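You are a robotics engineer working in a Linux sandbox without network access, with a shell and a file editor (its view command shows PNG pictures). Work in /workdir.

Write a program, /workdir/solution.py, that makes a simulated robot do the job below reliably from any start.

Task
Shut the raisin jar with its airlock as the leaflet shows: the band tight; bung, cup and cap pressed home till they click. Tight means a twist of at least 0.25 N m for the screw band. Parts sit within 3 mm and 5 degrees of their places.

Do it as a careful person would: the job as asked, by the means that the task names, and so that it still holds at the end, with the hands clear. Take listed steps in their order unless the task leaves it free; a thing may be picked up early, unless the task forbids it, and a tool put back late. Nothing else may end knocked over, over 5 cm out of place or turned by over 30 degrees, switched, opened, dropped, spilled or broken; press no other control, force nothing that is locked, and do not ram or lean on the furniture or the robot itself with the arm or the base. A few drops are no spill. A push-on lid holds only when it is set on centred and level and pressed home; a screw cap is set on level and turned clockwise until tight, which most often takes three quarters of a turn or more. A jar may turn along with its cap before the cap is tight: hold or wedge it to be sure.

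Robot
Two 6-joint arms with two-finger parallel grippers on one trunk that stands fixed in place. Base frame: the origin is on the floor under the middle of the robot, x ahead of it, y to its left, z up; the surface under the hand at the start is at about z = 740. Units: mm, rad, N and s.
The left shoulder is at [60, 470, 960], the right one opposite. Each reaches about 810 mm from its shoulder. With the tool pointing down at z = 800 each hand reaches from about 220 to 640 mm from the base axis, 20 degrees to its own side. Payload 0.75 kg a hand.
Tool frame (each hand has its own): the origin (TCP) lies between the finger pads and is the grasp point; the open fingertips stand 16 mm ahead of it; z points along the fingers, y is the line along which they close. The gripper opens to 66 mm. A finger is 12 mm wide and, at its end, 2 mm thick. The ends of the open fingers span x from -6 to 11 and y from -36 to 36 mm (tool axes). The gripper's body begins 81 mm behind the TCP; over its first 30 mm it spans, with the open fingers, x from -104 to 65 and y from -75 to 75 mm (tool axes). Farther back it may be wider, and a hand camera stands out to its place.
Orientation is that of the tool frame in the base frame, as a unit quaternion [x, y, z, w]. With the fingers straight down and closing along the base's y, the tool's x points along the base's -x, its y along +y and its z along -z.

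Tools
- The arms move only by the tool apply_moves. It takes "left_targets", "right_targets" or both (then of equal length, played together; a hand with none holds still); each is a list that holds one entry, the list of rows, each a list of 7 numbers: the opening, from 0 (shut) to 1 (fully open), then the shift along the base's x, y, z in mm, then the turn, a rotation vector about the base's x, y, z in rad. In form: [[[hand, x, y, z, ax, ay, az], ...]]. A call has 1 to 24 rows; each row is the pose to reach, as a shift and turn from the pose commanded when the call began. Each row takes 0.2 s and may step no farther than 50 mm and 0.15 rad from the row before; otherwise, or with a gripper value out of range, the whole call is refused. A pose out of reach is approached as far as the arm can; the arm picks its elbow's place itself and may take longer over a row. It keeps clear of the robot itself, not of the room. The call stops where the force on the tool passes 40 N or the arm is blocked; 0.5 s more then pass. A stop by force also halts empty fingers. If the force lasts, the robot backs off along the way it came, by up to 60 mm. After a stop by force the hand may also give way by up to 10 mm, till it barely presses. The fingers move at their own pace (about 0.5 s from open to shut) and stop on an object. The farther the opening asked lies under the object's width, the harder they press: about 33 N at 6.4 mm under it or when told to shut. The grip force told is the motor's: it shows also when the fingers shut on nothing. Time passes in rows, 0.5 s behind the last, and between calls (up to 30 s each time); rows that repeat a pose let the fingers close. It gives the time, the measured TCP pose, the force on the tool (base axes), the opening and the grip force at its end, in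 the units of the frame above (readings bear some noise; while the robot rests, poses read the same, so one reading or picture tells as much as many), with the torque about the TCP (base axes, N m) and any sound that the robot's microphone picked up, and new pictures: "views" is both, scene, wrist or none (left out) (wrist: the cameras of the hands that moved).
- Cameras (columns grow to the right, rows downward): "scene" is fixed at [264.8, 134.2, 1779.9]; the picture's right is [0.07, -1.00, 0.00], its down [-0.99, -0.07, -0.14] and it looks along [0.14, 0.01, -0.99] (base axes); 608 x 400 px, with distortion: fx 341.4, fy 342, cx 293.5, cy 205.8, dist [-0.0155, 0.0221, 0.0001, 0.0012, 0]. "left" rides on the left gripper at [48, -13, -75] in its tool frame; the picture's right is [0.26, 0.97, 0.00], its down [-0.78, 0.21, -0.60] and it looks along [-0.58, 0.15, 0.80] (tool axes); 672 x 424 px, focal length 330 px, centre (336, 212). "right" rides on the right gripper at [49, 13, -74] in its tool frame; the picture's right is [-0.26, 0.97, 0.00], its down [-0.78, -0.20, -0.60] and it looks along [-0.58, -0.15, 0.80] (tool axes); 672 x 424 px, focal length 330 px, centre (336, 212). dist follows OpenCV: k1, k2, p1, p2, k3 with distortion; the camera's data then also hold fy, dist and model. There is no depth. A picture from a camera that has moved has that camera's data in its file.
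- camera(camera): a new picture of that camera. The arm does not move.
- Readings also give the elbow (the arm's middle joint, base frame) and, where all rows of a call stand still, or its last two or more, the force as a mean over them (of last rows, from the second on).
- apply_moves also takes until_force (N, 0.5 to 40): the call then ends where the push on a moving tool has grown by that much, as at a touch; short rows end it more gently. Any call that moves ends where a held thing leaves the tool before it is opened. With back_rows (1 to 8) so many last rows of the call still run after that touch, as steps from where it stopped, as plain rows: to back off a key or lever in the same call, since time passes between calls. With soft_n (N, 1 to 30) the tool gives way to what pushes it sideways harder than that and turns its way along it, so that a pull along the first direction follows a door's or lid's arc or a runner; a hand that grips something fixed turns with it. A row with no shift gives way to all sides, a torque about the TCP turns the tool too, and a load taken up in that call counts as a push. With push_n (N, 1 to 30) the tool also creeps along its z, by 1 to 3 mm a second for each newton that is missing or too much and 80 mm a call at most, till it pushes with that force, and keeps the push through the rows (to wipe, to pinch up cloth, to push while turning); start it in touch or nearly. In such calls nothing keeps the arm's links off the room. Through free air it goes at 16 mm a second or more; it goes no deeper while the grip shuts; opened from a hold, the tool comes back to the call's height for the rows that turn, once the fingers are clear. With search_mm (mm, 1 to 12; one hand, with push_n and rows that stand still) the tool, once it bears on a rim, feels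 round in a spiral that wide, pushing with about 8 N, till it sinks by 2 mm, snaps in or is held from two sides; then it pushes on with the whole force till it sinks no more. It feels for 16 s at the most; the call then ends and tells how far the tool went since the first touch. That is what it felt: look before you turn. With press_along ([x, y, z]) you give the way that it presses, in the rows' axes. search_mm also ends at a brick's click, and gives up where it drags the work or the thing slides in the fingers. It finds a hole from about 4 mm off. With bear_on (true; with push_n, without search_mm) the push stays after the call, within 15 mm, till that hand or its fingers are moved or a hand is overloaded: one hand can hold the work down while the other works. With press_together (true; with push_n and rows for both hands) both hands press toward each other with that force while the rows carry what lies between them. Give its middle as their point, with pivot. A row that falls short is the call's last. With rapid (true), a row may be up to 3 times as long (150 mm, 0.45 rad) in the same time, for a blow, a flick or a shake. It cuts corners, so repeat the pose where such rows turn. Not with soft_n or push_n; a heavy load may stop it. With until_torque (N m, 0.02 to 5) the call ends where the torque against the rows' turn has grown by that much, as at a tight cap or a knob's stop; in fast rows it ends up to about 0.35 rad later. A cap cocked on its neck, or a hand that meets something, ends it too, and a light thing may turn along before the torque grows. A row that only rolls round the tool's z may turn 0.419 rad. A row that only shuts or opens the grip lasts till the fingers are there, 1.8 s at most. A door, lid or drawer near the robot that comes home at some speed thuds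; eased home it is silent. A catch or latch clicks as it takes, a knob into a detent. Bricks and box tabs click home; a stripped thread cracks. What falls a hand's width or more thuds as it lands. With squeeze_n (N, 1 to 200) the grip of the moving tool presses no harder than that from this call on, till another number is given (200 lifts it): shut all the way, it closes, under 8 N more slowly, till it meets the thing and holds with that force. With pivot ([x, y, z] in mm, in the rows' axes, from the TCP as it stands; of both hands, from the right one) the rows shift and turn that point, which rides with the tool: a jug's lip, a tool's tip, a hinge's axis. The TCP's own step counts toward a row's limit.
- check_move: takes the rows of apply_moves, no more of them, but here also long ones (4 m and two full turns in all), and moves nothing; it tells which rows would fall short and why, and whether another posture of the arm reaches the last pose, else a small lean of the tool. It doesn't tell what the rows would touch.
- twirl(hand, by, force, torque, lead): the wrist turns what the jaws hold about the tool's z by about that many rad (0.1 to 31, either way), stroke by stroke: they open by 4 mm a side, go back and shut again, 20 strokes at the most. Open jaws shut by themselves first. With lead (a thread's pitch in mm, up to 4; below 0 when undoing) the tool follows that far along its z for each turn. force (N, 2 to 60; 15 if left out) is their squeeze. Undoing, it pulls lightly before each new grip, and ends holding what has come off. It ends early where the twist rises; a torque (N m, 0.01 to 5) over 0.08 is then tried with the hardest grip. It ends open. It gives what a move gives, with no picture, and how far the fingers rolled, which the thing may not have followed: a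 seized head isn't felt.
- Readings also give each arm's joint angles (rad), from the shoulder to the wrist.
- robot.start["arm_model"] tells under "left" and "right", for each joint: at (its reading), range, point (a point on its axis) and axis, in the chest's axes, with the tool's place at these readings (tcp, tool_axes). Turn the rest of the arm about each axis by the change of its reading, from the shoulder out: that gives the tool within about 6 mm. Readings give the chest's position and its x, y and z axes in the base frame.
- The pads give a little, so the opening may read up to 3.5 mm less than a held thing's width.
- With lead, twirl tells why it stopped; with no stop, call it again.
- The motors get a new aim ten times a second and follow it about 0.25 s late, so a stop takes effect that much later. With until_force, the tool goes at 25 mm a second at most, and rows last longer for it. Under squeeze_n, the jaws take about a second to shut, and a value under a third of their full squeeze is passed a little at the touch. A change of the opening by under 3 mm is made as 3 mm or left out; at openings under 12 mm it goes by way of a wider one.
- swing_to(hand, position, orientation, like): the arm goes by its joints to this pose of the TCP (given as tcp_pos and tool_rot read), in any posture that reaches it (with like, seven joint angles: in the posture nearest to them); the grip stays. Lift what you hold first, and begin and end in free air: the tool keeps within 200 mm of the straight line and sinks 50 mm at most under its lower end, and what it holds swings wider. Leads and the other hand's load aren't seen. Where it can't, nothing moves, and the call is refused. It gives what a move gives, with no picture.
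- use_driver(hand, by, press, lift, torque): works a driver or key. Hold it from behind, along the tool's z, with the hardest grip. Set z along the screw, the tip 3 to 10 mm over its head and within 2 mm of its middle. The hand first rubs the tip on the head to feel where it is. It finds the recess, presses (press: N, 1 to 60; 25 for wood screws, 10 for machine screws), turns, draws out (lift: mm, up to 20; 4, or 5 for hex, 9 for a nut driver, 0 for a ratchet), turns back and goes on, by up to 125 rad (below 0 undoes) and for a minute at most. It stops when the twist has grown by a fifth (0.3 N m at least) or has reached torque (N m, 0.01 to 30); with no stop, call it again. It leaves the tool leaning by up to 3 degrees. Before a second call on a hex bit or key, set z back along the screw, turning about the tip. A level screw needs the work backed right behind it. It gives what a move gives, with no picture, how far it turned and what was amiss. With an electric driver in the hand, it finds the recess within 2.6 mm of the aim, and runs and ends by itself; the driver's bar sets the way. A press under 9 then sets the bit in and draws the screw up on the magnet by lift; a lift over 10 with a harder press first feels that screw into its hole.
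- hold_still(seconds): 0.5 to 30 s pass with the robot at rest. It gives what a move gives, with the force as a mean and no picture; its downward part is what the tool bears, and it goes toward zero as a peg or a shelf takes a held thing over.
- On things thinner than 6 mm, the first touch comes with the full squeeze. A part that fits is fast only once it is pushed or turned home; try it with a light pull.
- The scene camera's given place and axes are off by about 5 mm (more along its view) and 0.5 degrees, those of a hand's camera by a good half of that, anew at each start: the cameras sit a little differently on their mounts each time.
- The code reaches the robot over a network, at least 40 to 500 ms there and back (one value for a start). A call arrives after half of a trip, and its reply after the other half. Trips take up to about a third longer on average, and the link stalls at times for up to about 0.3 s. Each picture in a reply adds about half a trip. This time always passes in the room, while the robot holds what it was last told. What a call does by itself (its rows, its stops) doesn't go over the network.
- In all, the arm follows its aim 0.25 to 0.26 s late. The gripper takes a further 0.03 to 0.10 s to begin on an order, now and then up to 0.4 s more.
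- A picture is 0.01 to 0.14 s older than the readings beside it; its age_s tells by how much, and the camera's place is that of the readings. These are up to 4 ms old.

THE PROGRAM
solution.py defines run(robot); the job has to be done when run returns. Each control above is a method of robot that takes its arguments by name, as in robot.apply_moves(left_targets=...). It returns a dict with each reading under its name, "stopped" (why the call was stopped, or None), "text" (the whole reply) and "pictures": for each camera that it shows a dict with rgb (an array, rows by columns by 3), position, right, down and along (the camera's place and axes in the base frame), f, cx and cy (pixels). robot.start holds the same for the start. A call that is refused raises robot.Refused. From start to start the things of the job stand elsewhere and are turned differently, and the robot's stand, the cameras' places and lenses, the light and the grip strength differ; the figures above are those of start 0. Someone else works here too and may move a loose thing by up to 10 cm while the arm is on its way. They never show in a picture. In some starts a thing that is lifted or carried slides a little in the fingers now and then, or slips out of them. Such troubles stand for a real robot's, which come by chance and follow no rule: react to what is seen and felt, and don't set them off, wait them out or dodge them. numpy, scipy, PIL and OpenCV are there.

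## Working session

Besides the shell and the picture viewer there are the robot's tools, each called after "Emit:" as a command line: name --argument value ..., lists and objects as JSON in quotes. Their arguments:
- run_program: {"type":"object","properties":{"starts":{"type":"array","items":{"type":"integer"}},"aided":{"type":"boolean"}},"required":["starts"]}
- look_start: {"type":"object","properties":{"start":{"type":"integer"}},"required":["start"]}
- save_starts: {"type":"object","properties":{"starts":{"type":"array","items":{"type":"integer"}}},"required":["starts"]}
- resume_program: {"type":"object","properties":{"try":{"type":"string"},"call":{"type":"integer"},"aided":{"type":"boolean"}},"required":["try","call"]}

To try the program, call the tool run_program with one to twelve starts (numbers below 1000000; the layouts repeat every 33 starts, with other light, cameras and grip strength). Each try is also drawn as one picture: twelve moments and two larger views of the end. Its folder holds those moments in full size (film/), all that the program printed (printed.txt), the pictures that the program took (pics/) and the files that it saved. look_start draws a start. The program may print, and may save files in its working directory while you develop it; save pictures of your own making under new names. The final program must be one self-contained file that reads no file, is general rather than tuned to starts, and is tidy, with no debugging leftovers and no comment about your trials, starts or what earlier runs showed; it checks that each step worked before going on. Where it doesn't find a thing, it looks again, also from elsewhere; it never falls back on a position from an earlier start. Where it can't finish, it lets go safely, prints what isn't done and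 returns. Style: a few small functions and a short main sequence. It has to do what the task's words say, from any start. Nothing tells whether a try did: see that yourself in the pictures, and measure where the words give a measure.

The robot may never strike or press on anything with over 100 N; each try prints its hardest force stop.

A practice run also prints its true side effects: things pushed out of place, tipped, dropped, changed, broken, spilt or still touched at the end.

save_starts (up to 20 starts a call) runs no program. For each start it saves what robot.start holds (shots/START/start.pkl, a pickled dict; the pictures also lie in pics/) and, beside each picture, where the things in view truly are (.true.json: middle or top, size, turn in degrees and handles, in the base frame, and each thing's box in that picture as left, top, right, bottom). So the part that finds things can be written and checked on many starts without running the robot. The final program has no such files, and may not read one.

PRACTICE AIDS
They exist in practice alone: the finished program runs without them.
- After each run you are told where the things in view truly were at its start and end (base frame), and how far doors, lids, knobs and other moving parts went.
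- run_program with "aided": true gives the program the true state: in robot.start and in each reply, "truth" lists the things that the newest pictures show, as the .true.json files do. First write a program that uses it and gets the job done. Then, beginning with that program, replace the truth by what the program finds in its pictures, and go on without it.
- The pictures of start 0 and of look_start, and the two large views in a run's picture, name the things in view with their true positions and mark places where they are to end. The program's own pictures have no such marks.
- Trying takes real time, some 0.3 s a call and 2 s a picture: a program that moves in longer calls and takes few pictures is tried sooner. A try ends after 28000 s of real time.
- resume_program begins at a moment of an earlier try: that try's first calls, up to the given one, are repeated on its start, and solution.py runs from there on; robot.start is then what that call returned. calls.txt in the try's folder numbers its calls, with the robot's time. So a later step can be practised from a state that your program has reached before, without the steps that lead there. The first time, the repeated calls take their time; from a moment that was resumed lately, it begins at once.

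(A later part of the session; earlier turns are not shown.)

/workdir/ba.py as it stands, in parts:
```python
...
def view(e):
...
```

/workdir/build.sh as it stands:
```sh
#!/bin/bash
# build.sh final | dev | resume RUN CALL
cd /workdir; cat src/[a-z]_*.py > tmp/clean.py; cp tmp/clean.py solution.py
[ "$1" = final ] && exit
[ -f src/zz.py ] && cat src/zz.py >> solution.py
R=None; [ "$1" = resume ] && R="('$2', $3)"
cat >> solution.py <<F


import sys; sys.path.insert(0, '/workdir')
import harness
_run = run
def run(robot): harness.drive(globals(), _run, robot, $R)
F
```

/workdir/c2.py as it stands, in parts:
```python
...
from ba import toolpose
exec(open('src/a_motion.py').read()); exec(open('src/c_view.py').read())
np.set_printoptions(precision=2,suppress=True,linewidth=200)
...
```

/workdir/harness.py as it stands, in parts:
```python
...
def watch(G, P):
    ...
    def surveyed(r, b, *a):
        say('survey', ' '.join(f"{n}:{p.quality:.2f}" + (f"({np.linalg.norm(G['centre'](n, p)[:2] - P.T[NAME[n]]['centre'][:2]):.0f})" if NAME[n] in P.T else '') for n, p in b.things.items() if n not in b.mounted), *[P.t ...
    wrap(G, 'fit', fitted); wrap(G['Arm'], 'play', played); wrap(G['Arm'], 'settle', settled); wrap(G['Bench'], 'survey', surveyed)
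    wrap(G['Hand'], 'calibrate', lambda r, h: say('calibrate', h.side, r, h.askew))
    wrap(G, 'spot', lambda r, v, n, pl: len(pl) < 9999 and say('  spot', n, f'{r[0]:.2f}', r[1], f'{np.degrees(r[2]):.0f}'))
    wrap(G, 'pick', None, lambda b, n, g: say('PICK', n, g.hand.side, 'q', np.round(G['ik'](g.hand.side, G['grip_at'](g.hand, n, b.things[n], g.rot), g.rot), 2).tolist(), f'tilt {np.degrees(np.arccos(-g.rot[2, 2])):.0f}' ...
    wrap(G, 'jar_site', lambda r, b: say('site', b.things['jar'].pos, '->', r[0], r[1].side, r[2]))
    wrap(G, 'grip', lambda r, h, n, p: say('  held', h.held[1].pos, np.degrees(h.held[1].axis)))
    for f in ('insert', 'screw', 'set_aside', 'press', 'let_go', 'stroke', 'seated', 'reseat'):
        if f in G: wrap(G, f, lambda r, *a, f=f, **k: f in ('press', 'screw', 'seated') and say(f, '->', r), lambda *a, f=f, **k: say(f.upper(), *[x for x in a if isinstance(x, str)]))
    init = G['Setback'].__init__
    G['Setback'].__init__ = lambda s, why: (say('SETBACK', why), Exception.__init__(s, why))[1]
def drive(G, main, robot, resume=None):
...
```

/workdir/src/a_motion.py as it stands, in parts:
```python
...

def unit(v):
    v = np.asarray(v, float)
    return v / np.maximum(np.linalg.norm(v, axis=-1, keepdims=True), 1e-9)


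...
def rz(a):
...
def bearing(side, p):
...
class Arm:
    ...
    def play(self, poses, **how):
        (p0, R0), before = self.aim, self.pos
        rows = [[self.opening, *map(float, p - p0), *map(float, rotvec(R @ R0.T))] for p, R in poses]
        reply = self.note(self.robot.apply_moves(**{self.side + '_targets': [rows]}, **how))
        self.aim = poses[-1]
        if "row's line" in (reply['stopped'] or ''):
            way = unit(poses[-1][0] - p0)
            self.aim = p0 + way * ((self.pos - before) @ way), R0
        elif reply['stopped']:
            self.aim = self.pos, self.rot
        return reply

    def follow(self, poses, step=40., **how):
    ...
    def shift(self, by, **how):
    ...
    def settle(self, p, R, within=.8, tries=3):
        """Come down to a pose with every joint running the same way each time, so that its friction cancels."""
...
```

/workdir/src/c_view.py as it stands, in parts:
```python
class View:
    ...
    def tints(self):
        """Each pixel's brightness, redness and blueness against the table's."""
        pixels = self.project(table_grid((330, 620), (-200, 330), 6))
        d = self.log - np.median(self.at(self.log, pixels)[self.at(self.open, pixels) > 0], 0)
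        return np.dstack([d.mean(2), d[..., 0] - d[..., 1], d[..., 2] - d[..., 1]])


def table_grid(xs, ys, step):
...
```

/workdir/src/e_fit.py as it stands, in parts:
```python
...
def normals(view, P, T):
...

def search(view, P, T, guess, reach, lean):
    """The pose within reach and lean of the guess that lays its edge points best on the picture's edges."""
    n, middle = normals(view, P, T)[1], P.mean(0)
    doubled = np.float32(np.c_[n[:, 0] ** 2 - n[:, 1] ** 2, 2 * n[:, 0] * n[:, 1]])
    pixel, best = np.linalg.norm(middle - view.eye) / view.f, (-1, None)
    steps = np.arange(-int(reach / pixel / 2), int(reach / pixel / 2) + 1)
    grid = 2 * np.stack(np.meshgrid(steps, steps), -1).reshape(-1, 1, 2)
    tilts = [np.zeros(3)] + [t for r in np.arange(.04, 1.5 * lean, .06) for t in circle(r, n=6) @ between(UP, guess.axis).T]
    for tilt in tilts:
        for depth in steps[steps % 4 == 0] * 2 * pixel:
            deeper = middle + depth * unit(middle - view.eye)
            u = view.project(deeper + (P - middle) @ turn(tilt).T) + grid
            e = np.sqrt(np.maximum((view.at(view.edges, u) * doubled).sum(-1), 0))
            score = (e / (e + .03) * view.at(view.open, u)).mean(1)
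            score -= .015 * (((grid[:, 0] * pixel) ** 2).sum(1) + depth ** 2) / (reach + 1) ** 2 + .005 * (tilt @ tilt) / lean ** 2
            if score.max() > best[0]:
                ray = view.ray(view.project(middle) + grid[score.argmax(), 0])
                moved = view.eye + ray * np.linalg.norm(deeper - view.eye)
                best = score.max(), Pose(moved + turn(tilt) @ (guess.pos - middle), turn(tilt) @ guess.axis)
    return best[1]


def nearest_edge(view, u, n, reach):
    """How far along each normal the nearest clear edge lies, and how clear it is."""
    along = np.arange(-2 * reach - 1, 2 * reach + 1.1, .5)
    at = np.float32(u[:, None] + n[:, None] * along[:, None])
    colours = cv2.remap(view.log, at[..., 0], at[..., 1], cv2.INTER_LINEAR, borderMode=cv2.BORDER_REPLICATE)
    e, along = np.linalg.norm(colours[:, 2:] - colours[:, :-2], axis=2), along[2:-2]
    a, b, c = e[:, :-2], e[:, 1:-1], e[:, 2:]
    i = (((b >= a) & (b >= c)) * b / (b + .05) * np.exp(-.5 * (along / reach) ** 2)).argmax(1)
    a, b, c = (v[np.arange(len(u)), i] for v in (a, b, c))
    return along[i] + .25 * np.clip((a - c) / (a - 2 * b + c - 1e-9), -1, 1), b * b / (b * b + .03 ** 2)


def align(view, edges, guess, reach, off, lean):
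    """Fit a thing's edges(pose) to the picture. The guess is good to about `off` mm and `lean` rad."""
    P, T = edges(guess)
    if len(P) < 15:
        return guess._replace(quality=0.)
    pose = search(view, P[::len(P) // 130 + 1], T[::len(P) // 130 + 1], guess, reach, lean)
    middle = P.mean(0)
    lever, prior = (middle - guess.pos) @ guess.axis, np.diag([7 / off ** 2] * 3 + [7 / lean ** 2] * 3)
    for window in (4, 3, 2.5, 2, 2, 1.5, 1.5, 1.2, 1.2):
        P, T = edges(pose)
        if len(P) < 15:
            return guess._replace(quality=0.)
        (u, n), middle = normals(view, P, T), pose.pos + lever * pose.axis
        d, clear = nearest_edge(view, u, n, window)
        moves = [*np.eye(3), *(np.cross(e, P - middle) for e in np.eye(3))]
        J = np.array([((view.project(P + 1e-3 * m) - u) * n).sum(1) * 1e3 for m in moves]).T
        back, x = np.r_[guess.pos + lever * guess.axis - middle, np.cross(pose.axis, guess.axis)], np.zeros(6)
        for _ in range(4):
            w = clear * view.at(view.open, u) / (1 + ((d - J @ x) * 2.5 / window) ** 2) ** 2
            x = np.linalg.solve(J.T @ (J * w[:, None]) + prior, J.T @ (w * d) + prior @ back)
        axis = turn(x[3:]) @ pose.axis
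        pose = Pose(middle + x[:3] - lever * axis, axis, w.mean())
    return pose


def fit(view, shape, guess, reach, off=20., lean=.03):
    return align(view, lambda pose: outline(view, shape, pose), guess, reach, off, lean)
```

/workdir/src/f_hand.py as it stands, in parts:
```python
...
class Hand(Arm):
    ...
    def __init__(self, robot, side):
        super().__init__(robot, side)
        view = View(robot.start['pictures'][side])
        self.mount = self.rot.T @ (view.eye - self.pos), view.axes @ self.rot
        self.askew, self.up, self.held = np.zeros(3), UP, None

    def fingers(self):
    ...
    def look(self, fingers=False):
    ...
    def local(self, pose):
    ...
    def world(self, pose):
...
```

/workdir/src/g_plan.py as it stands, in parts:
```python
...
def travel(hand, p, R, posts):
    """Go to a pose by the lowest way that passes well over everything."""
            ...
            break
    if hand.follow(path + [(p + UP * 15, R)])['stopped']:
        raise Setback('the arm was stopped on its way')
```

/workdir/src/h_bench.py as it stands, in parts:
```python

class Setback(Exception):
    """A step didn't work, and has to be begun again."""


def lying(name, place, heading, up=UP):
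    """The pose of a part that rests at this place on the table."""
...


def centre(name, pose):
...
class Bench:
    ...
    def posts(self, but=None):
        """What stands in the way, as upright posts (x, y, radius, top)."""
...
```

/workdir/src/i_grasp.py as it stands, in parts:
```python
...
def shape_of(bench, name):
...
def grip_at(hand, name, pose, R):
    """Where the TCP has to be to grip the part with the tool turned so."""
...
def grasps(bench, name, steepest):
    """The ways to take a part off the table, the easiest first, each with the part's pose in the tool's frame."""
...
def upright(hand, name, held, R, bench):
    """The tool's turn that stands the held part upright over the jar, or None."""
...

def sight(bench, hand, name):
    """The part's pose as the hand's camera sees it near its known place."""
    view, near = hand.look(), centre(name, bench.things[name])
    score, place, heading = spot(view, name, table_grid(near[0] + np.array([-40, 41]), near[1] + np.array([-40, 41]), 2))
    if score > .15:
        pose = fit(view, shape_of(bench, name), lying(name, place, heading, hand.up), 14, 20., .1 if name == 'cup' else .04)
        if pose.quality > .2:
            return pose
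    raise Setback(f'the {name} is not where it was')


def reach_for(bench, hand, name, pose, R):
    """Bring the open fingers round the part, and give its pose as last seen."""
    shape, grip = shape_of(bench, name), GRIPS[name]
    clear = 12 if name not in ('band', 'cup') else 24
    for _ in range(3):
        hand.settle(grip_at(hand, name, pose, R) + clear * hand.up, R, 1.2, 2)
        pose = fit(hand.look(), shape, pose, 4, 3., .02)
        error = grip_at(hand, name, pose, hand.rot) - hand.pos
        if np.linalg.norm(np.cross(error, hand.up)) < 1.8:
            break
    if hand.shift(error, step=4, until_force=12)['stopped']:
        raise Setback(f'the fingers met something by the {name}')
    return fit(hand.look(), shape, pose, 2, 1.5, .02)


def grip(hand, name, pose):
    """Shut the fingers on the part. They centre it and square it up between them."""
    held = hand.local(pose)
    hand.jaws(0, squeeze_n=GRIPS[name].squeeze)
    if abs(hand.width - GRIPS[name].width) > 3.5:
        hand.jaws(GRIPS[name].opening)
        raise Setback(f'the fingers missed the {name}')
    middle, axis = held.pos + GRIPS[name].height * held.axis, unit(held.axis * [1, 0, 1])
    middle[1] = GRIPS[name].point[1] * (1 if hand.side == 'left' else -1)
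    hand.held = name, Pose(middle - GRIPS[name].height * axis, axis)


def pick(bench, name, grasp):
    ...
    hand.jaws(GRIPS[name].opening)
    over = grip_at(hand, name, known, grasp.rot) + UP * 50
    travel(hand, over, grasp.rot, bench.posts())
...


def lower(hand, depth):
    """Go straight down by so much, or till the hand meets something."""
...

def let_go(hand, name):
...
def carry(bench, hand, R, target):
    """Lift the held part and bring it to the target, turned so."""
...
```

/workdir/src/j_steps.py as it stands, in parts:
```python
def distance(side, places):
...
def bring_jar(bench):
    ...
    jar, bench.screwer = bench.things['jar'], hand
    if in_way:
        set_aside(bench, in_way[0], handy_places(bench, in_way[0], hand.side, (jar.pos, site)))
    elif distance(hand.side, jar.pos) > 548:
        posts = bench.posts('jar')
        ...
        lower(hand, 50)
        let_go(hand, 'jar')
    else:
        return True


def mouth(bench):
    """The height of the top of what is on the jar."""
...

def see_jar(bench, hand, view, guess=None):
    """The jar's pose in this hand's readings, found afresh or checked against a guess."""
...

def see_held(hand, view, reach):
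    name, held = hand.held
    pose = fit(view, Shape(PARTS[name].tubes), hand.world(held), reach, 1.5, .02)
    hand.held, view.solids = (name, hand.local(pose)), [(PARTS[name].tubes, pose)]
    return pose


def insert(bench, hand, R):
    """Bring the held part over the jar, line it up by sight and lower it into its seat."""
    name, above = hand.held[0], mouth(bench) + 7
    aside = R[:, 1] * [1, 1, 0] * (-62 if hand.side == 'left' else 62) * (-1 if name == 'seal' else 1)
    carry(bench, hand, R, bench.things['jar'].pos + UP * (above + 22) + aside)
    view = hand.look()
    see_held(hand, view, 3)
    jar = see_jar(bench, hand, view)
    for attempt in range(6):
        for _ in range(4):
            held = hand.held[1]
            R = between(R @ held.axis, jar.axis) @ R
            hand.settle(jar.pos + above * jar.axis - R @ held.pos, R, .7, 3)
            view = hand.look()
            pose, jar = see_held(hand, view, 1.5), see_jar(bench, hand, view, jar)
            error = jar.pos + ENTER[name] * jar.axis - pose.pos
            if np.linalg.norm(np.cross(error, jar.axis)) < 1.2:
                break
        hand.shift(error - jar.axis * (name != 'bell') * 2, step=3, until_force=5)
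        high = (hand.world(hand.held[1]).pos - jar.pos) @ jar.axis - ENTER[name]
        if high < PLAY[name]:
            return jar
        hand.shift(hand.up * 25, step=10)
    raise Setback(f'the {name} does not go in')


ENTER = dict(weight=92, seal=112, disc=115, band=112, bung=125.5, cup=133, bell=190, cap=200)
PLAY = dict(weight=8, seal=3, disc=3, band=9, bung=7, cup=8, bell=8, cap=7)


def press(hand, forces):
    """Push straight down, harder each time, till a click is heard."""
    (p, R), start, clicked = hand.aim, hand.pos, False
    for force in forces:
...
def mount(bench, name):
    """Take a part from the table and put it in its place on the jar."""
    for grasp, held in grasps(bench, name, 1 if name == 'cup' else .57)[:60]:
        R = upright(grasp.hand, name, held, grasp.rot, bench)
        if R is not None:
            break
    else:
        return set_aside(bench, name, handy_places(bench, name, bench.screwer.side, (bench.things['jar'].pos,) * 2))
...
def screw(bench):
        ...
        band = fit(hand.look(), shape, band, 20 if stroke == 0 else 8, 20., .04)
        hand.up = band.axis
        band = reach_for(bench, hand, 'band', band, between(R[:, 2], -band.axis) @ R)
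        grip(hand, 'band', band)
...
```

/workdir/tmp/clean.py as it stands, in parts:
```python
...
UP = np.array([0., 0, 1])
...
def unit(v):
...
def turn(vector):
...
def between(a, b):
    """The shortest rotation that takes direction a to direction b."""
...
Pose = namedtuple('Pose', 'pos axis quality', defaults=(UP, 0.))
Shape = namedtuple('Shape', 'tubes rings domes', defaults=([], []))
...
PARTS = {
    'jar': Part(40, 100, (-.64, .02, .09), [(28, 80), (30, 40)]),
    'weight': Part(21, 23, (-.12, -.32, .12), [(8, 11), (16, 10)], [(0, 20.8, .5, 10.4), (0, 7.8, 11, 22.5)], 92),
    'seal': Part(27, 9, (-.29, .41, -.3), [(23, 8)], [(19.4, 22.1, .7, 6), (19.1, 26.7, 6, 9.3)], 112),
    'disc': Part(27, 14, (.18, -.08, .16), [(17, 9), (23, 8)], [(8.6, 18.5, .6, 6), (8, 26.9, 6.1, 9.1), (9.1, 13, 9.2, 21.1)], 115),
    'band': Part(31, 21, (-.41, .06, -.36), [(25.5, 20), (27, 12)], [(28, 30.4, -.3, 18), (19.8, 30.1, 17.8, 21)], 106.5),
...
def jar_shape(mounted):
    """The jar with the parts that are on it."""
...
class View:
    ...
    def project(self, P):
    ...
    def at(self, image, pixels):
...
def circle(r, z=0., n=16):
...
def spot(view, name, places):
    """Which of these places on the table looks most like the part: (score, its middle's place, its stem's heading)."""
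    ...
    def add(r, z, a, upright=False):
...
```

```bash
cd /workdir && python3 - <<'E'
import re
p='src/e_fit.py'; s=open(p).read()
a=s.index('def search('); b=s.index('def nearest_edge(')
s=s[:a]+'''def search(view, P, T, guess, reach, lean):
    """The few poses within reach and lean of the guess that lay its edge points best on the picture's edges."""
    n, middle = normals(view, P, T)[1], P.mean(0)
    doubled = np.float32(np.c_[n[:, 0] ** 2 - n[:, 1] ** 2, 2 * n[:, 0] * n[:, 1]])
    step = 2 * np.linalg.norm(middle - view.eye) / view.f
    steps = np.arange(-int((reach + 9) / step), int((reach + 9) / step) + 1)
    grid = step * np.stack(np.meshgrid(steps, steps, steps[steps % 4 == 0]), -1).reshape(-1, 3) @ between(UP, unit(view.eye - middle)).T
    grid = grid[(np.linalg.norm(grid, axis=1) <= reach) & (abs(grid[:, 2]) <= 10)]
    tilts = [np.zeros(3)] + [t for r in np.arange(.05, 1.5 * lean, .06) for t in circle(r, n=6) @ between(UP, guess.axis).T]
    scores, poses = [], []
    for tilt in tilts:
        u = view.project(middle + (P - middle) @ turn(tilt).T + grid[:, None])
        e = np.sqrt(np.maximum((view.at(view.edges, u) * doubled).sum(-1), 0))
        scores.append((e / (e + .03) * view.at(view.open, u)).mean(1) - .01 * (grid ** 2).sum(1) / (reach + 1) ** 2 - .005 * (tilt @ tilt) / lean ** 2)
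    scores = np.array(scores)
    while len(poses) < 4 and scores.max() > 0:
        i, j = np.unravel_index(scores.argmax(), scores.shape)
        poses.append(Pose(middle + grid[j] + turn(tilts[i]) @ (guess.pos - middle), turn(tilts[i]) @ guess.axis))
        scores[:, np.linalg.norm(grid - grid[j], axis=1) < 3.5] = 0
    return poses


'''+s[b:]
a=s.index('def align('); b=s.index('def fit(')
s=s[:a]+'''def refine(view, edges, pose, guess, lever, prior):
    """Draw the edges onto the picture's. The pose's quality is the share that fits, less what it strays from the guess."""
    for window in (3, 2.5, 2, 2, 1.5, 1.5, 1.2, 1.2):
        P, T = edges(pose)
        if len(P) < 15:
            return guess._replace(quality=0.)
        (u, n), middle = normals(view, P, T), pose.pos + lever * pose.axis
        d, clear = nearest_edge(view, u, n, window)
        moves = [*np.eye(3), *(np.cross(e, P - middle) for e in np.eye(3))]
        J = np.array([((view.project(P + 1e-3 * m) - u) * n).sum(1) * 1e3 for m in moves]).T
        back, x = np.r_[guess.pos + lever * guess.axis - middle, np.cross(pose.axis, guess.axis)], np.zeros(6)
        for _ in range(4):
            w = clear * view.at(view.open, u) / (1 + ((d - J @ x) * 2.5 / window) ** 2) ** 2
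            x = np.linalg.solve(J.T @ (J * w[:, None]) + prior, J.T @ (w * d) + prior @ back)
        axis = turn(x[3:]) @ pose.axis
        pose = Pose(middle + x[:3] - lever * axis, axis, (w.sum() - .15 * back @ prior @ back) / max(len(P), 55))
    return pose


def align(view, edges, guess, reach, off, lean):
    """Fit a thing's edges(pose) to the picture. The guess is good to about `off` mm and `lean` rad."""
    P, T = edges(guess)
    if len(P) < 15:
        return guess._replace(quality=0.)
    lever, prior = (P.mean(0) - guess.pos) @ guess.axis, np.diag(7 / np.array([off, off, min(off, 5), lean, lean, lean]) ** 2)
    starts = search(view, P[::len(P) // 130 + 1], T[::len(P) // 130 + 1], guess, reach, lean)
    return max((refine(view, edges, pose, guess, lever, prior) for pose in starts + [guess]), key=lambda pose: pose.quality)


'''+s[b:]
open(p,'w').write(s)
E
cat c5.py | head -40; cat t9.py | head -30; cat off.py
```

```text
import harness,glob,sys
exec(open('tmp/clean.py').read())
from vis import grid
class R:
    pass
ims=[]
for f in ['017_start0','017_start6','016_start5']:
    T=harness.load(f'runs/{f}/tape.pkl'); r=R(); r.start=harness.unpack(T[0][2]); H={s:Hand(r,s) for s in SHOULDER}; w={s:66 for s in SHOULDER}; n={s:0 for s in SHOULDER}
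    for i,(name,k,rep) in enumerate(T):
        for s in w: w[s]=rep.get(s+'_gripper_width',w[s])
        for s in SHOULDER:
            if s in rep['pictures'] and n[s]<4:
                n[s]+=1; h=H[s]; h.width=w[s]; h.askew=np.zeros(3); r.camera=lambda camera:harness.unpack(rep); ok=h.calibrate(); print(f,i,s,w[s],ok,h.askew.round(1))
                if n[s]==2:
                    v=h.look(True); im=v.rgb.copy()
                    for F in h.fingers():
                        for a,b in ((0,1),(1,2),(3,4)): cv2.line(im,*[tuple(np.int32(v.project(F[j])*16)) for j in (a,b)],(255,0,255),1,cv2.LINE_AA,4)
                    ims.append(im[::-1,::-1])
grid([cv2.resize(i,None,fx=.75,fy=.75) for i in ims],'tmp/s.png',2)
from ba3 import *
ims=[]
for e in D2:
    if 'cup' not in e['T']: continue
    v=view2(e); v.c=e['c']; v.R=e['Rc']; c=np.array(e['T']['cup']['centre']); u=v.project(c); d=np.linalg.norm(v.c-c)
    if not(80<u[0]<590 and 60<u[1]<360) or d>200 or not v.at(v.free,u): continue
    im=cv2.resize(v.rgb,None,fx=3,fy=3,interpolation=cv2.INTER_CUBIC); s=int(330/d*52*3)
    im=cv2.getRectSubPix(im,(2*s,2*s),tuple(map(float,u*3))); im=cv2.resize(im,(400,400),interpolation=cv2.INTER_AREA)[::-1,::-1].copy(); cv2.putText(im,f"{d:.0f} {e['T']['cup']['yaw']}",(3,14),0,.5,(255,255,0)); ims.append(im)
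print(len(ims)); grid(ims[::max(1,len(ims)//8)][:8],'tmp/s.png',4)
import pickle,sys,time,numpy as np
exec(open('tmp/clean.py').read())
from lay import layout; from vis import NAME
class Fake:
    def __init__(s,st): s.start=st
L=pickle.load(open('runs/007_start3/log.pkl','rb')); print(L[0]['cam'])
b=Bench.__new__(Bench); S=pickle.load(open('shots/3/start.pkl','rb')); b.robot=Fake(S); b.robot.camera=lambda camera:L[0]['r']; b.hands=[Hand(b.robot,s) for s in SHOULDER]; b.things,b.mounted={},[]
for h in b.hands: h.parked=True
t=time.time(); b.survey(); print(time.time()-t,{n:(p.pos.round(),round(p.quality,2)) for n,p in b.things.items()})
t=time.time(); print(jar_site(b),time.time()-t)
for n in GRIPS:
    t=time.time(); g=grasps(b,n,1); print(n,len(g),time.time()-t, g[0][0].hand.side, None if n in('jar','block') else upright(g[0][0].hand,n,g[0][1],g[0][0].rot,b) is not None)
```

```bash
cd /workdir && cat > refit.py <<'E'
"""refit.py NAME RUN... : the run's fits of NAME, redone with the present code"""
import sys,harness,numpy as np,time
N={}; exec(open('tmp/clean.py').read(),N)
for run in sys.argv[2:]:
    src=open(f'runs/{run}/solution.py').read().split('import sys; sys.path.insert')[0]; G={}; exec(src,G); old=G['fit']
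    def fit(view,shape,guess,reach,*a):
        r=old(view,shape,guess,reach,*a); name='jar' if shape.domes else next(n for n,p in G['PARTS'].items() if p.tubes==shape.tubes)
        if name==sys.argv[1]:
            t=time.time(); n=N['fit'](view,shape,guess,*((5,2.5,.01) if reach==1.5 else (reach,*a))); top=118*(name=='jar'); at=lambda p:p.pos+top*p.axis
            print(run,reach,'old',at(r),np.degrees(r.axis[:2]),f'{r.quality:.2f}','new',at(n),np.degrees(n.axis[:2]),f'{n.quality:.2f}',len(N['outline'](view,shape,n)[0]),f'{time.time()-t:.1f}s')
        return r
    G['fit']=fit; harness.drive(G,G['run'],None,(run,10**6))
E
./build.sh dev; python3 refit.py jar 016_start6 016_start5 016_start3 | cut -c1-170
```

```text
016_start6 14 old [490.1 111.7 855.6] [-2.5 -0.4] 0.37 new [489.  111.2 855.7] [-3.9 -1.1] 0.42 410 0.2s
016_start6 4 old [486.1 110.1 855.3] [-3.5 -1.1] 0.32 new [486.9 110.7 855.3] [-2.7 -0.3] 0.29 410 0.1s
016_start6 4 old [485.7 109.4 856.1] [-4.1 -1.4] 0.40 new [485.7 109.4 856.1] [-4.1 -1.4] 0.40 419 0.1s
016_start6 2 old [485.1 109.2 856. ] [-4.1 -1.5] 0.39 new [485.1 109.2 856. ] [-4.1 -1.5] 0.39 418 0.0s
the fingers missed the weight
016_start6 24 old [468.  135.9 855.9] [-3.9 -0. ] 0.31 new [465.4 134.3 859.3] [-4. -1.] 0.36 238 0.4s
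016_start6 1.5 old [467.3 135.7 855.8] [-3.9 -0. ] 0.16 new [464.2 136.2 855.4] [-3.8 -0. ] 0.28 199 0.1s
016_start6 1.5 old [466.  135.4 855.6] [-3.9 -0. ] 0.17 new [464.4 135.3 856.1] [-3.9 -0.1] 0.25 180 0.0s
016_start6 1.5 old [464.6 135.1 855.8] [-3.8 -0.1] 0.28 new [462.8 136.6 856.6] [-3.8 -0. ] 0.35 196 0.0s
016_start6 1.5 old [464.  134.9 856. ] [-3.8 -0.1] 0.29 new [462.5 136.3 857. ] [-3.8 -0.1] 0.38 192 0.0s
016_start6 24 old [466.5 127.5 838.4] [-3.4 -0.2] 0.26 new [462.1 149.8 856.9] [-3.5 -0.1] 0.40 60 0.2s
016_start6 1.5 old [466.3 127.9 838.4] [-3.4 -0.2] 0.19 new [466.8 127.4 838.4] [-3.4 -0.3] 0.21 118 0.0s
016_start6 1.5 old [466.2 128.2 838.5] [-3.4 -0.2] 0.15 new [467.9 130.3 838.9] [-3.4 -0.3] 0.17 127 0.0s
016_start6 1.5 old [466.4 127.8 838.4] [-3.4 -0.2] 0.21 new [466.5 127.8 838.6] [-3.4 -0.2] 0.23 107 0.0s
016_start6 1.5 old [466.7 127.4 838.5] [-3.4 -0.2] 0.18 new [467.4 126.5 838.3] [-3.4 -0.2] 0.23 97 0.0s
016_start6 1.5 old [466.8 126.8 838.4] [-3.4 -0.2] 0.20 new [467.6 126.4 838.2] [-3.4 -0.2] 0.20 91 0.0s
016_start6 1.5 old [467.2 126.5 838.6] [-3.4 -0.2] 0.19 new [466.8 126.9 839. ] [-3.4 -0.1] 0.22 119 0.0s
016_start6 1.5 old [467.6 127.3 838.7] [-3.4 -0.2] 0.19 new [467.3 128.7 837.6] [-3.3 -0.2] 0.22 103 0.0s
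016_start6 1.5 old [467.7 127.4 838.7] [-3.4 -0.2] 0.19 new [467.9 127.5 838.3] [-3.4 -0.2] 0.23 103 0.0s
016_start6 1.5 old [467.9 126.9 838.7] [-3.4 -0.2] 0.18 new [468.1 126.8 838.9] [-3.4 -0.2] 0.21 98 0.0s
016_start6 1.5 old [468.3 126.6 838.7] [-3.4 -0.2] 0.19 new [467.7 124.8 838.5] [-3.4 -0.2] 0.19 101 0.0s
016_start6 1.5 old [468.6 126.9 838.7] [-3.4 -0.2] 0.15 new [470.9 125.9 838.8] [-3.4 -0.2] 0.20 100 0.0s
016_start6 1.5 old [468.5 126.4 838.7] [-3.4 -0.2] 0.18 new [469.8 126.6 838.8] [-3.4 -0.2] 0.21 105 0.0s
016_start6 1.5 old [467.8 125.9 838.6] [-3.4 -0.1] 0.18 new [468.3 125.8 838.7] [-3.3 -0.2] 0.20 106 0.0s
016_start6 1.5 old [468.  125.7 838.6] [-3.4 -0.1] 0.19 new [468.7 125.8 838.7] [-3.4 -0.1] 0.24 102 0.0s
016_start6 1.5 old [468.3 125.7 838.7] [-3.3 -0.1] 0.20 new [468.3 125.7 838.7] [-3.3 -0.1] 0.21 122 0.0s
016_start6 1.5 old [468.6 125.8 838.9] [-3.3 -0.1] 0.17 new [469.1 125.8 838.9] [-3.3 -0.1] 0.19 136 0.0s
016_start6 1.5 old [468.6 125.8 838.9] [-3.3 -0.1] 0.16 new [470.7 124.1 838.8] [-3.4 -0.1] 0.22 109 0.0s
016_start6 1.5 old [468.7 125.6 838.9] [-3.3 -0.1] 0.14 new [468.8 128.9 838.8] [-3.3 -0.1] 0.18 103 0.0s
016_start6 1.5 old [468.7 125.  839. ] [-3.3 -0.1] 0.14 new [471.1 124.3 838.9] [-3.4 -0.1] 0.23 111 0.0s
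016_start6 1.5 old [468.2 124.4 838.9] [-3.3 -0.1] 0.16 new [471.2 123.8 839.1] [-3.3 -0.1] 0.16 111 0.0s
016_start6 1.5 old [469.3 124.3 839.1] [-3.3 -0.1] 0.21 new [469.  126.2 839.1] [-3.3 -0.1] 0.24 110 0.0s
016_start6 1.5 old [469.3 124.3 839.1] [-3.3 -0.1] 0.00 new [469.3 124.3 839.1] [-3.3 -0.1] 0.00 7 0.0s
016_start6 1.5 old [469.3 124.3 839.1] [-3.3 -0.1] 0.00 new [469.3 124.3 839.1] [-3.3 -0.1] 0.00 0 0.0s
016_start6 1.5 old [469.3 124.3 839.1] [-3.3 -0.1] 0.00 new [469.3 124.3 839.1] [-3.3 -0.1] 0.00 0 0.0s
the disc is not where it was
the disc is not where it was
the disc is not where it was
the fingers met something by the disc
016_start6 24 old [473.4 136.3 853.4] [-3.9 -2.4] 0.03 new [467.6 143.3 857.6] [-3.9 -2.1] 0.03 363 0.8s
the jar is not where it was
the jar is not where it was
the jar is not where it was
the jar is not where it was
the jar is not where it was
the jar is not where it was
016_start3 14 old [405.9 -45.1 858.2] [-0.7  1. ] 0.40 new [405.9 -45.3 858.4] [-0.6  0.9] 0.41 371 0.2s
016_start3 4 old [405.2 -44.1 857.7] [-0.9  1.3] 0.39 new [405.2 -44.1 857.7] [-0.9  1.3] 0.39 419 0.1s
016_start3 2 old [405.2 -43.9 857.5] [-0.8  1.3] 0.34 new [405.2 -43.8 857.5] [-0.8  1.3] 0.33 445 0.0s
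016_start3 24 old [394.  -60.4 859. ] [-0.7  1.1] 0.34 new [394.1 -60.4 858.8] [-0.8  1.1] 0.34 273 0.5s
016_start3 1.5 old [393.1 -60.1 858.6] [-0.9  1.1] 0.35 new [393.  -60.1 858.4] [-0.9  1.2] 0.37 168 0.1s
016_start3 1.5 old [393.3 -60.  858.3] [-1.1  1.2] 0.38 new [393.3 -60.  858.2] [-1.1  1.2] 0.38 182 0.1s
016_start3 24 old [394.1 -67.7 861.7] [0.5 1. ] 0.20 new [390.1 -74.7 858. ] [0.8 0.5] 0.32 97 0.5s
the jar is not where it was
numpy/_core/fromnumeric.py:3860: RuntimeWarning: Mean of empty slice.
  return _methods._mean(a, axis=axis, dtype=dtype,
numpy/_core/_methods.py:136: RuntimeWarning: invalid value encountered in divide
  ret = um.true_divide(
```

```bash
cd /workdir && python3 replay.py 016_start6 10,16,56,73 2 1.0 >/dev/null 2>&1
```

```text
(no output)
```

View /workdir/tmp/s.png

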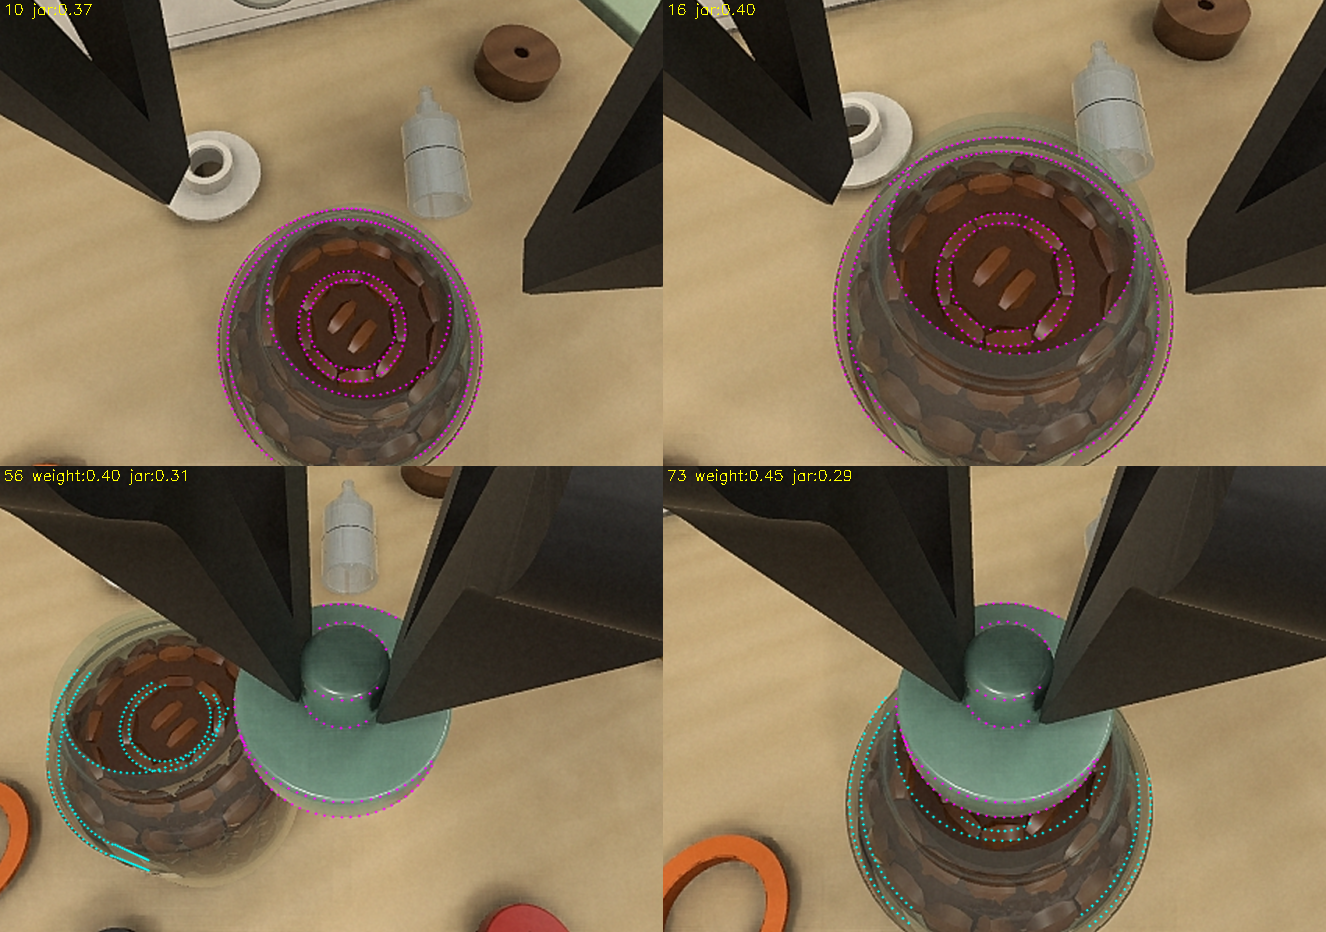

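```bash
cd /workdir && python3 - <<'E'
def sub(p,a,b):
    s=open(p).read(); assert a in s,(p,a); open(p,'w').write(s.replace(a,b))
def cut(p,a,b,new):
    s=open(p).read(); i=s.index(a); j=s.index(b,i) if b else len(s); open(p,'w').write(s[:i]+new+s[j:])
# Setback moves to the motion file; any unasked stop raises it
cut('src/h_bench.py','class Setback','def lying','')
sub('src/a_motion.py','def unit(v):','''class Setback(Exception):
    """A step didn't work, and has to be begun again."""


def unit(v):''')
sub('src/a_motion.py','''            if reply['stopped']:
                break
        return reply
''','''            if reply['stopped'] and 'until_force' in how:
                break
            if reply['stopped']:
                raise Setback(f'the {self.side} arm was stopped on its way')
        return reply
''')
sub('src/g_plan.py','''    if hand.follow(path + [(p + UP * 15, R)])['stopped']:
        raise Setback('the arm was stopped on its way')''','''    hand.follow(path + [(p + UP * 15, R)])''')
sub('src/c_view.py','''        pixels = self.project(table_grid((330, 620), (-200, 330), 6))
        d = self.log - np.median(self.at(self.log, pixels)[self.at(self.open, pixels) > 0], 0)
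''','''        pixels = self.project(table_grid((330, 620), (-200, 330), 6))
        seen = self.at(self.open, pixels) > 0
        d = self.log - np.median(self.at(self.log, pixels)[seen] if seen.sum() > 50 else self.log[self.open > 0], 0)
''')
# the true vertical is kept in the frame that turns with the waist
sub('src/f_hand.py','''        self.askew, self.up, self.held = np.zeros(3), UP, None
''','''        self.askew, self.plumb, self.held = np.zeros(3), UP, None

    def up_at(self, p):
        return rz(bearing(self.side, p)) @ self.plumb

    @property
    def up(self):
        return self.up_at(self.pos)

    def learn_up(self, axis, trust=.7):
        self.plumb = unit(trust * rz(-bearing(self.side, self.pos)) @ axis + (1 - trust) * self.plumb)
''')
cut('src/i_grasp.py','def sight(','def grip(hand','''def sight(bench, hand, name):
    """The part's pose as the hand's camera sees it near its known place."""
    view, near, up = hand.look(), centre(name, bench.things[name]), hand.up
    if name == 'jar':
        pose = fit(view, jar_shape(bench.mounted), Pose(near + 100 * (UP - up), up), 28, 30., .04)
    else:
        score, place, heading = spot(view, name, table_grid(near[0] + np.array([-40, 41]), near[1] + np.array([-40, 41]), 2))
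        pose = score > .15 and fit(view, shape_of(bench, name), lying(name, place, heading, up), 14, 20., .1 if name == 'cup' else .04)
    if not pose or pose.quality < .22:
        raise Setback(f'the {name} is not where it was')
    if name != 'cup' and PARTS[name].radius > 20:
        hand.learn_up(pose.axis)
    return pose


def check(hand, name, shape, pose, reach):
    """See a thing again that was seen a moment ago."""
    pose = fit(hand.look(), shape, pose, reach, reach / 2, .02)
    if pose.quality < .16:
        raise Setback(f'the {name} is no longer there')
    return pose


def reach_for(bench, hand, name, pose, R):
    """Bring the open fingers round the part, and give its pose as last seen."""
    shape, clear = shape_of(bench, name), 12 if name not in ('band', 'cup') else 24
    for _ in range(3):
        hand.settle(grip_at(hand, name, pose, R) + clear * hand.up, R, 1.2, 2)
        pose = check(hand, name, shape, pose, 8)
        error = grip_at(hand, name, pose, hand.rot) - hand.pos
        if np.linalg.norm(np.cross(error, hand.up)) < 1.8:
            break
    if hand.shift(error, step=4, until_force=12)['stopped']:
        raise Setback(f'the fingers met something by the {name}')
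    return check(hand, name, shape, pose, 3)


''')
cut('src/i_grasp.py','    over = grip_at(hand, name, known','def lower(','''    R = between(UP, hand.up_at(known.pos)) @ grasp.rot
    over = grip_at(hand, name, known, R) + UP * 50
    travel(hand, over, R, bench.posts())
    hand.settle(over, R, 3, 1)
    pose = sight(bench, hand, name)
    if name == 'cup':
        if pose.axis @ known.axis < .9:
            bench.things[name] = known._replace(pos=known.pos + 38 * (known.axis - pose.axis), axis=pose.axis)
            raise Setback('the cup lies another way')
        R = between(known.axis, pose.axis) @ grasp.rot
    grip(hand, name, reach_for(bench, hand, name, pose, R))


''')
cut('src/j_steps.py','def see_jar(','ENTER =','''def see_held(hand, view, reach):
    name, held = hand.held
    pose = fit(view, Shape(PARTS[name].tubes), hand.world(held), reach, 1.5, .02)
    hand.held, view.solids = (name, hand.local(pose)), [(PARTS[name].tubes, pose)]
    return pose


def beside(bench, hand, R):
    """Hold the part beside the jar's mouth, in line with its axis, and see where the jar stands."""
    name, place = hand.held[0], bench.things['jar'].pos
    jar, reach = Pose(place + 118 * (UP - hand.up_at(place)), hand.up_at(place)), 28
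    for clear in (24, 12, 12):
        held = hand.held[1]
        R = between(R @ held.axis, jar.axis) @ R
        aside = R[:, 1] * ((-60 if hand.side == 'left' else 60) + held.pos[1]) * (name != 'cup')
        target = jar.pos + (mouth(bench) + clear) * jar.axis + aside
        if reach > 20:
            carry(bench, hand, R, target)
        else:
            hand.settle(target - R @ held.pos, R, 2, 1)
        view = hand.look()
        see_held(hand, view, 3)
        jar, reach = fit(view, jar_shape(bench.mounted), jar, reach, reach, .04), 10
        if jar.quality < .24:
            raise Setback('the jar is not where it was')
        hand.learn_up(jar.axis)
        if np.linalg.norm(np.cross(hand.world(hand.held[1]).axis, jar.axis)) < .022:
            break
    return jar, R


def insert(bench, hand, R):
    """Bring the held part over the jar, line it up by sight and lower it into its seat."""
    name, above = hand.held[0], mouth(bench) + 8
    jar, R = beside(bench, hand, R)
    for attempt in range(6):
        for _ in range(4):
            hand.settle(jar.pos + above * jar.axis - R @ hand.held[1].pos, R, .7, 3)
            view = hand.look()
            pose, jar = see_held(hand, view, 1.5), fit(view, jar_shape(bench.mounted), jar, 5, 2.5, .01)
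            error = jar.pos + ENTER[name] * jar.axis - pose.pos
            if np.linalg.norm(np.cross(error, jar.axis)) < 1.2:
                break
        hand.shift(error - jar.axis * (name != 'bell') * 2, step=3, until_force=5)
        high = (hand.world(hand.held[1]).pos - jar.pos) @ jar.axis - ENTER[name]
        if high < PLAY[name]:
            return jar
        hand.shift(hand.up * 25, step=10)
    raise Setback(f'the {name} does not go in')


''')
sub('src/j_steps.py','''    for grasp, held in grasps(bench, name, 1 if name == 'cup' else .57)[:60]:
        R = upright(grasp.hand, name, held, grasp.rot, bench)
        if R is not None:
            break
''','''    tried = set()
    for grasp, held in grasps(bench, name, 1 if name == 'cup' else .57):
        kind = grasp.hand.side, *held.axis.round(2)
        R = None if kind in tried else upright(grasp.hand, name, held, grasp.rot, bench)
        tried.add(kind)
        if R is not None:
            break
''')
sub('src/j_steps.py','''    if in_way:
        set_aside''','''    if distance(hand.side, jar.pos) < 560:
        return True
    if in_way:
        set_aside''')
sub('src/j_steps.py','''    elif distance(hand.side, jar.pos) > 548:''','''    else:''')
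sub('src/j_steps.py','''        let_go(hand, 'jar')
    else:
        return True
''','''        let_go(hand, 'jar')
''')
sub('src/j_steps.py','        hand.up = band.axis\n','        hand.learn_up(band.axis)\n')
sub('src/j_steps.py','''between(R[:, 2], -band.axis) @ R)''','''R)''')
sub('harness.py',"for f in ('insert',","for f in ('insert', 'beside',")
E
./build.sh dev; python3 off.py 2>&1 | tail -12 | cut -c1-200
```

```text
1.4657649993896484 {'jar': (array([419., -49., 740.]), np.float64(0.52)), 'weight': (array([362., 173., 740.]), np.float64(0.69)), 'seal': (array([440.,  83., 740.]), np.float64(0.71)), 'disc': (array
(array([410., -60., 740.]), <__main__.Hand object at 0x7fd7fdb2ae90>, []) 0.00789332389831543
jar 181 0.07171201705932617 right None
weight 209 0.0926816463470459 left False
seal 112 0.0808863639831543 left False
disc 217 0.10856485366821289 left False
band 166 0.11853432655334473 right True
bung 225 0.11589264869689941 right True
cup 25 0.06160783767700195 right True
bell 106 0.10430312156677246 right True
cap 14 0.025673627853393555 left False
block 19 0.08925914764404297 right None
```

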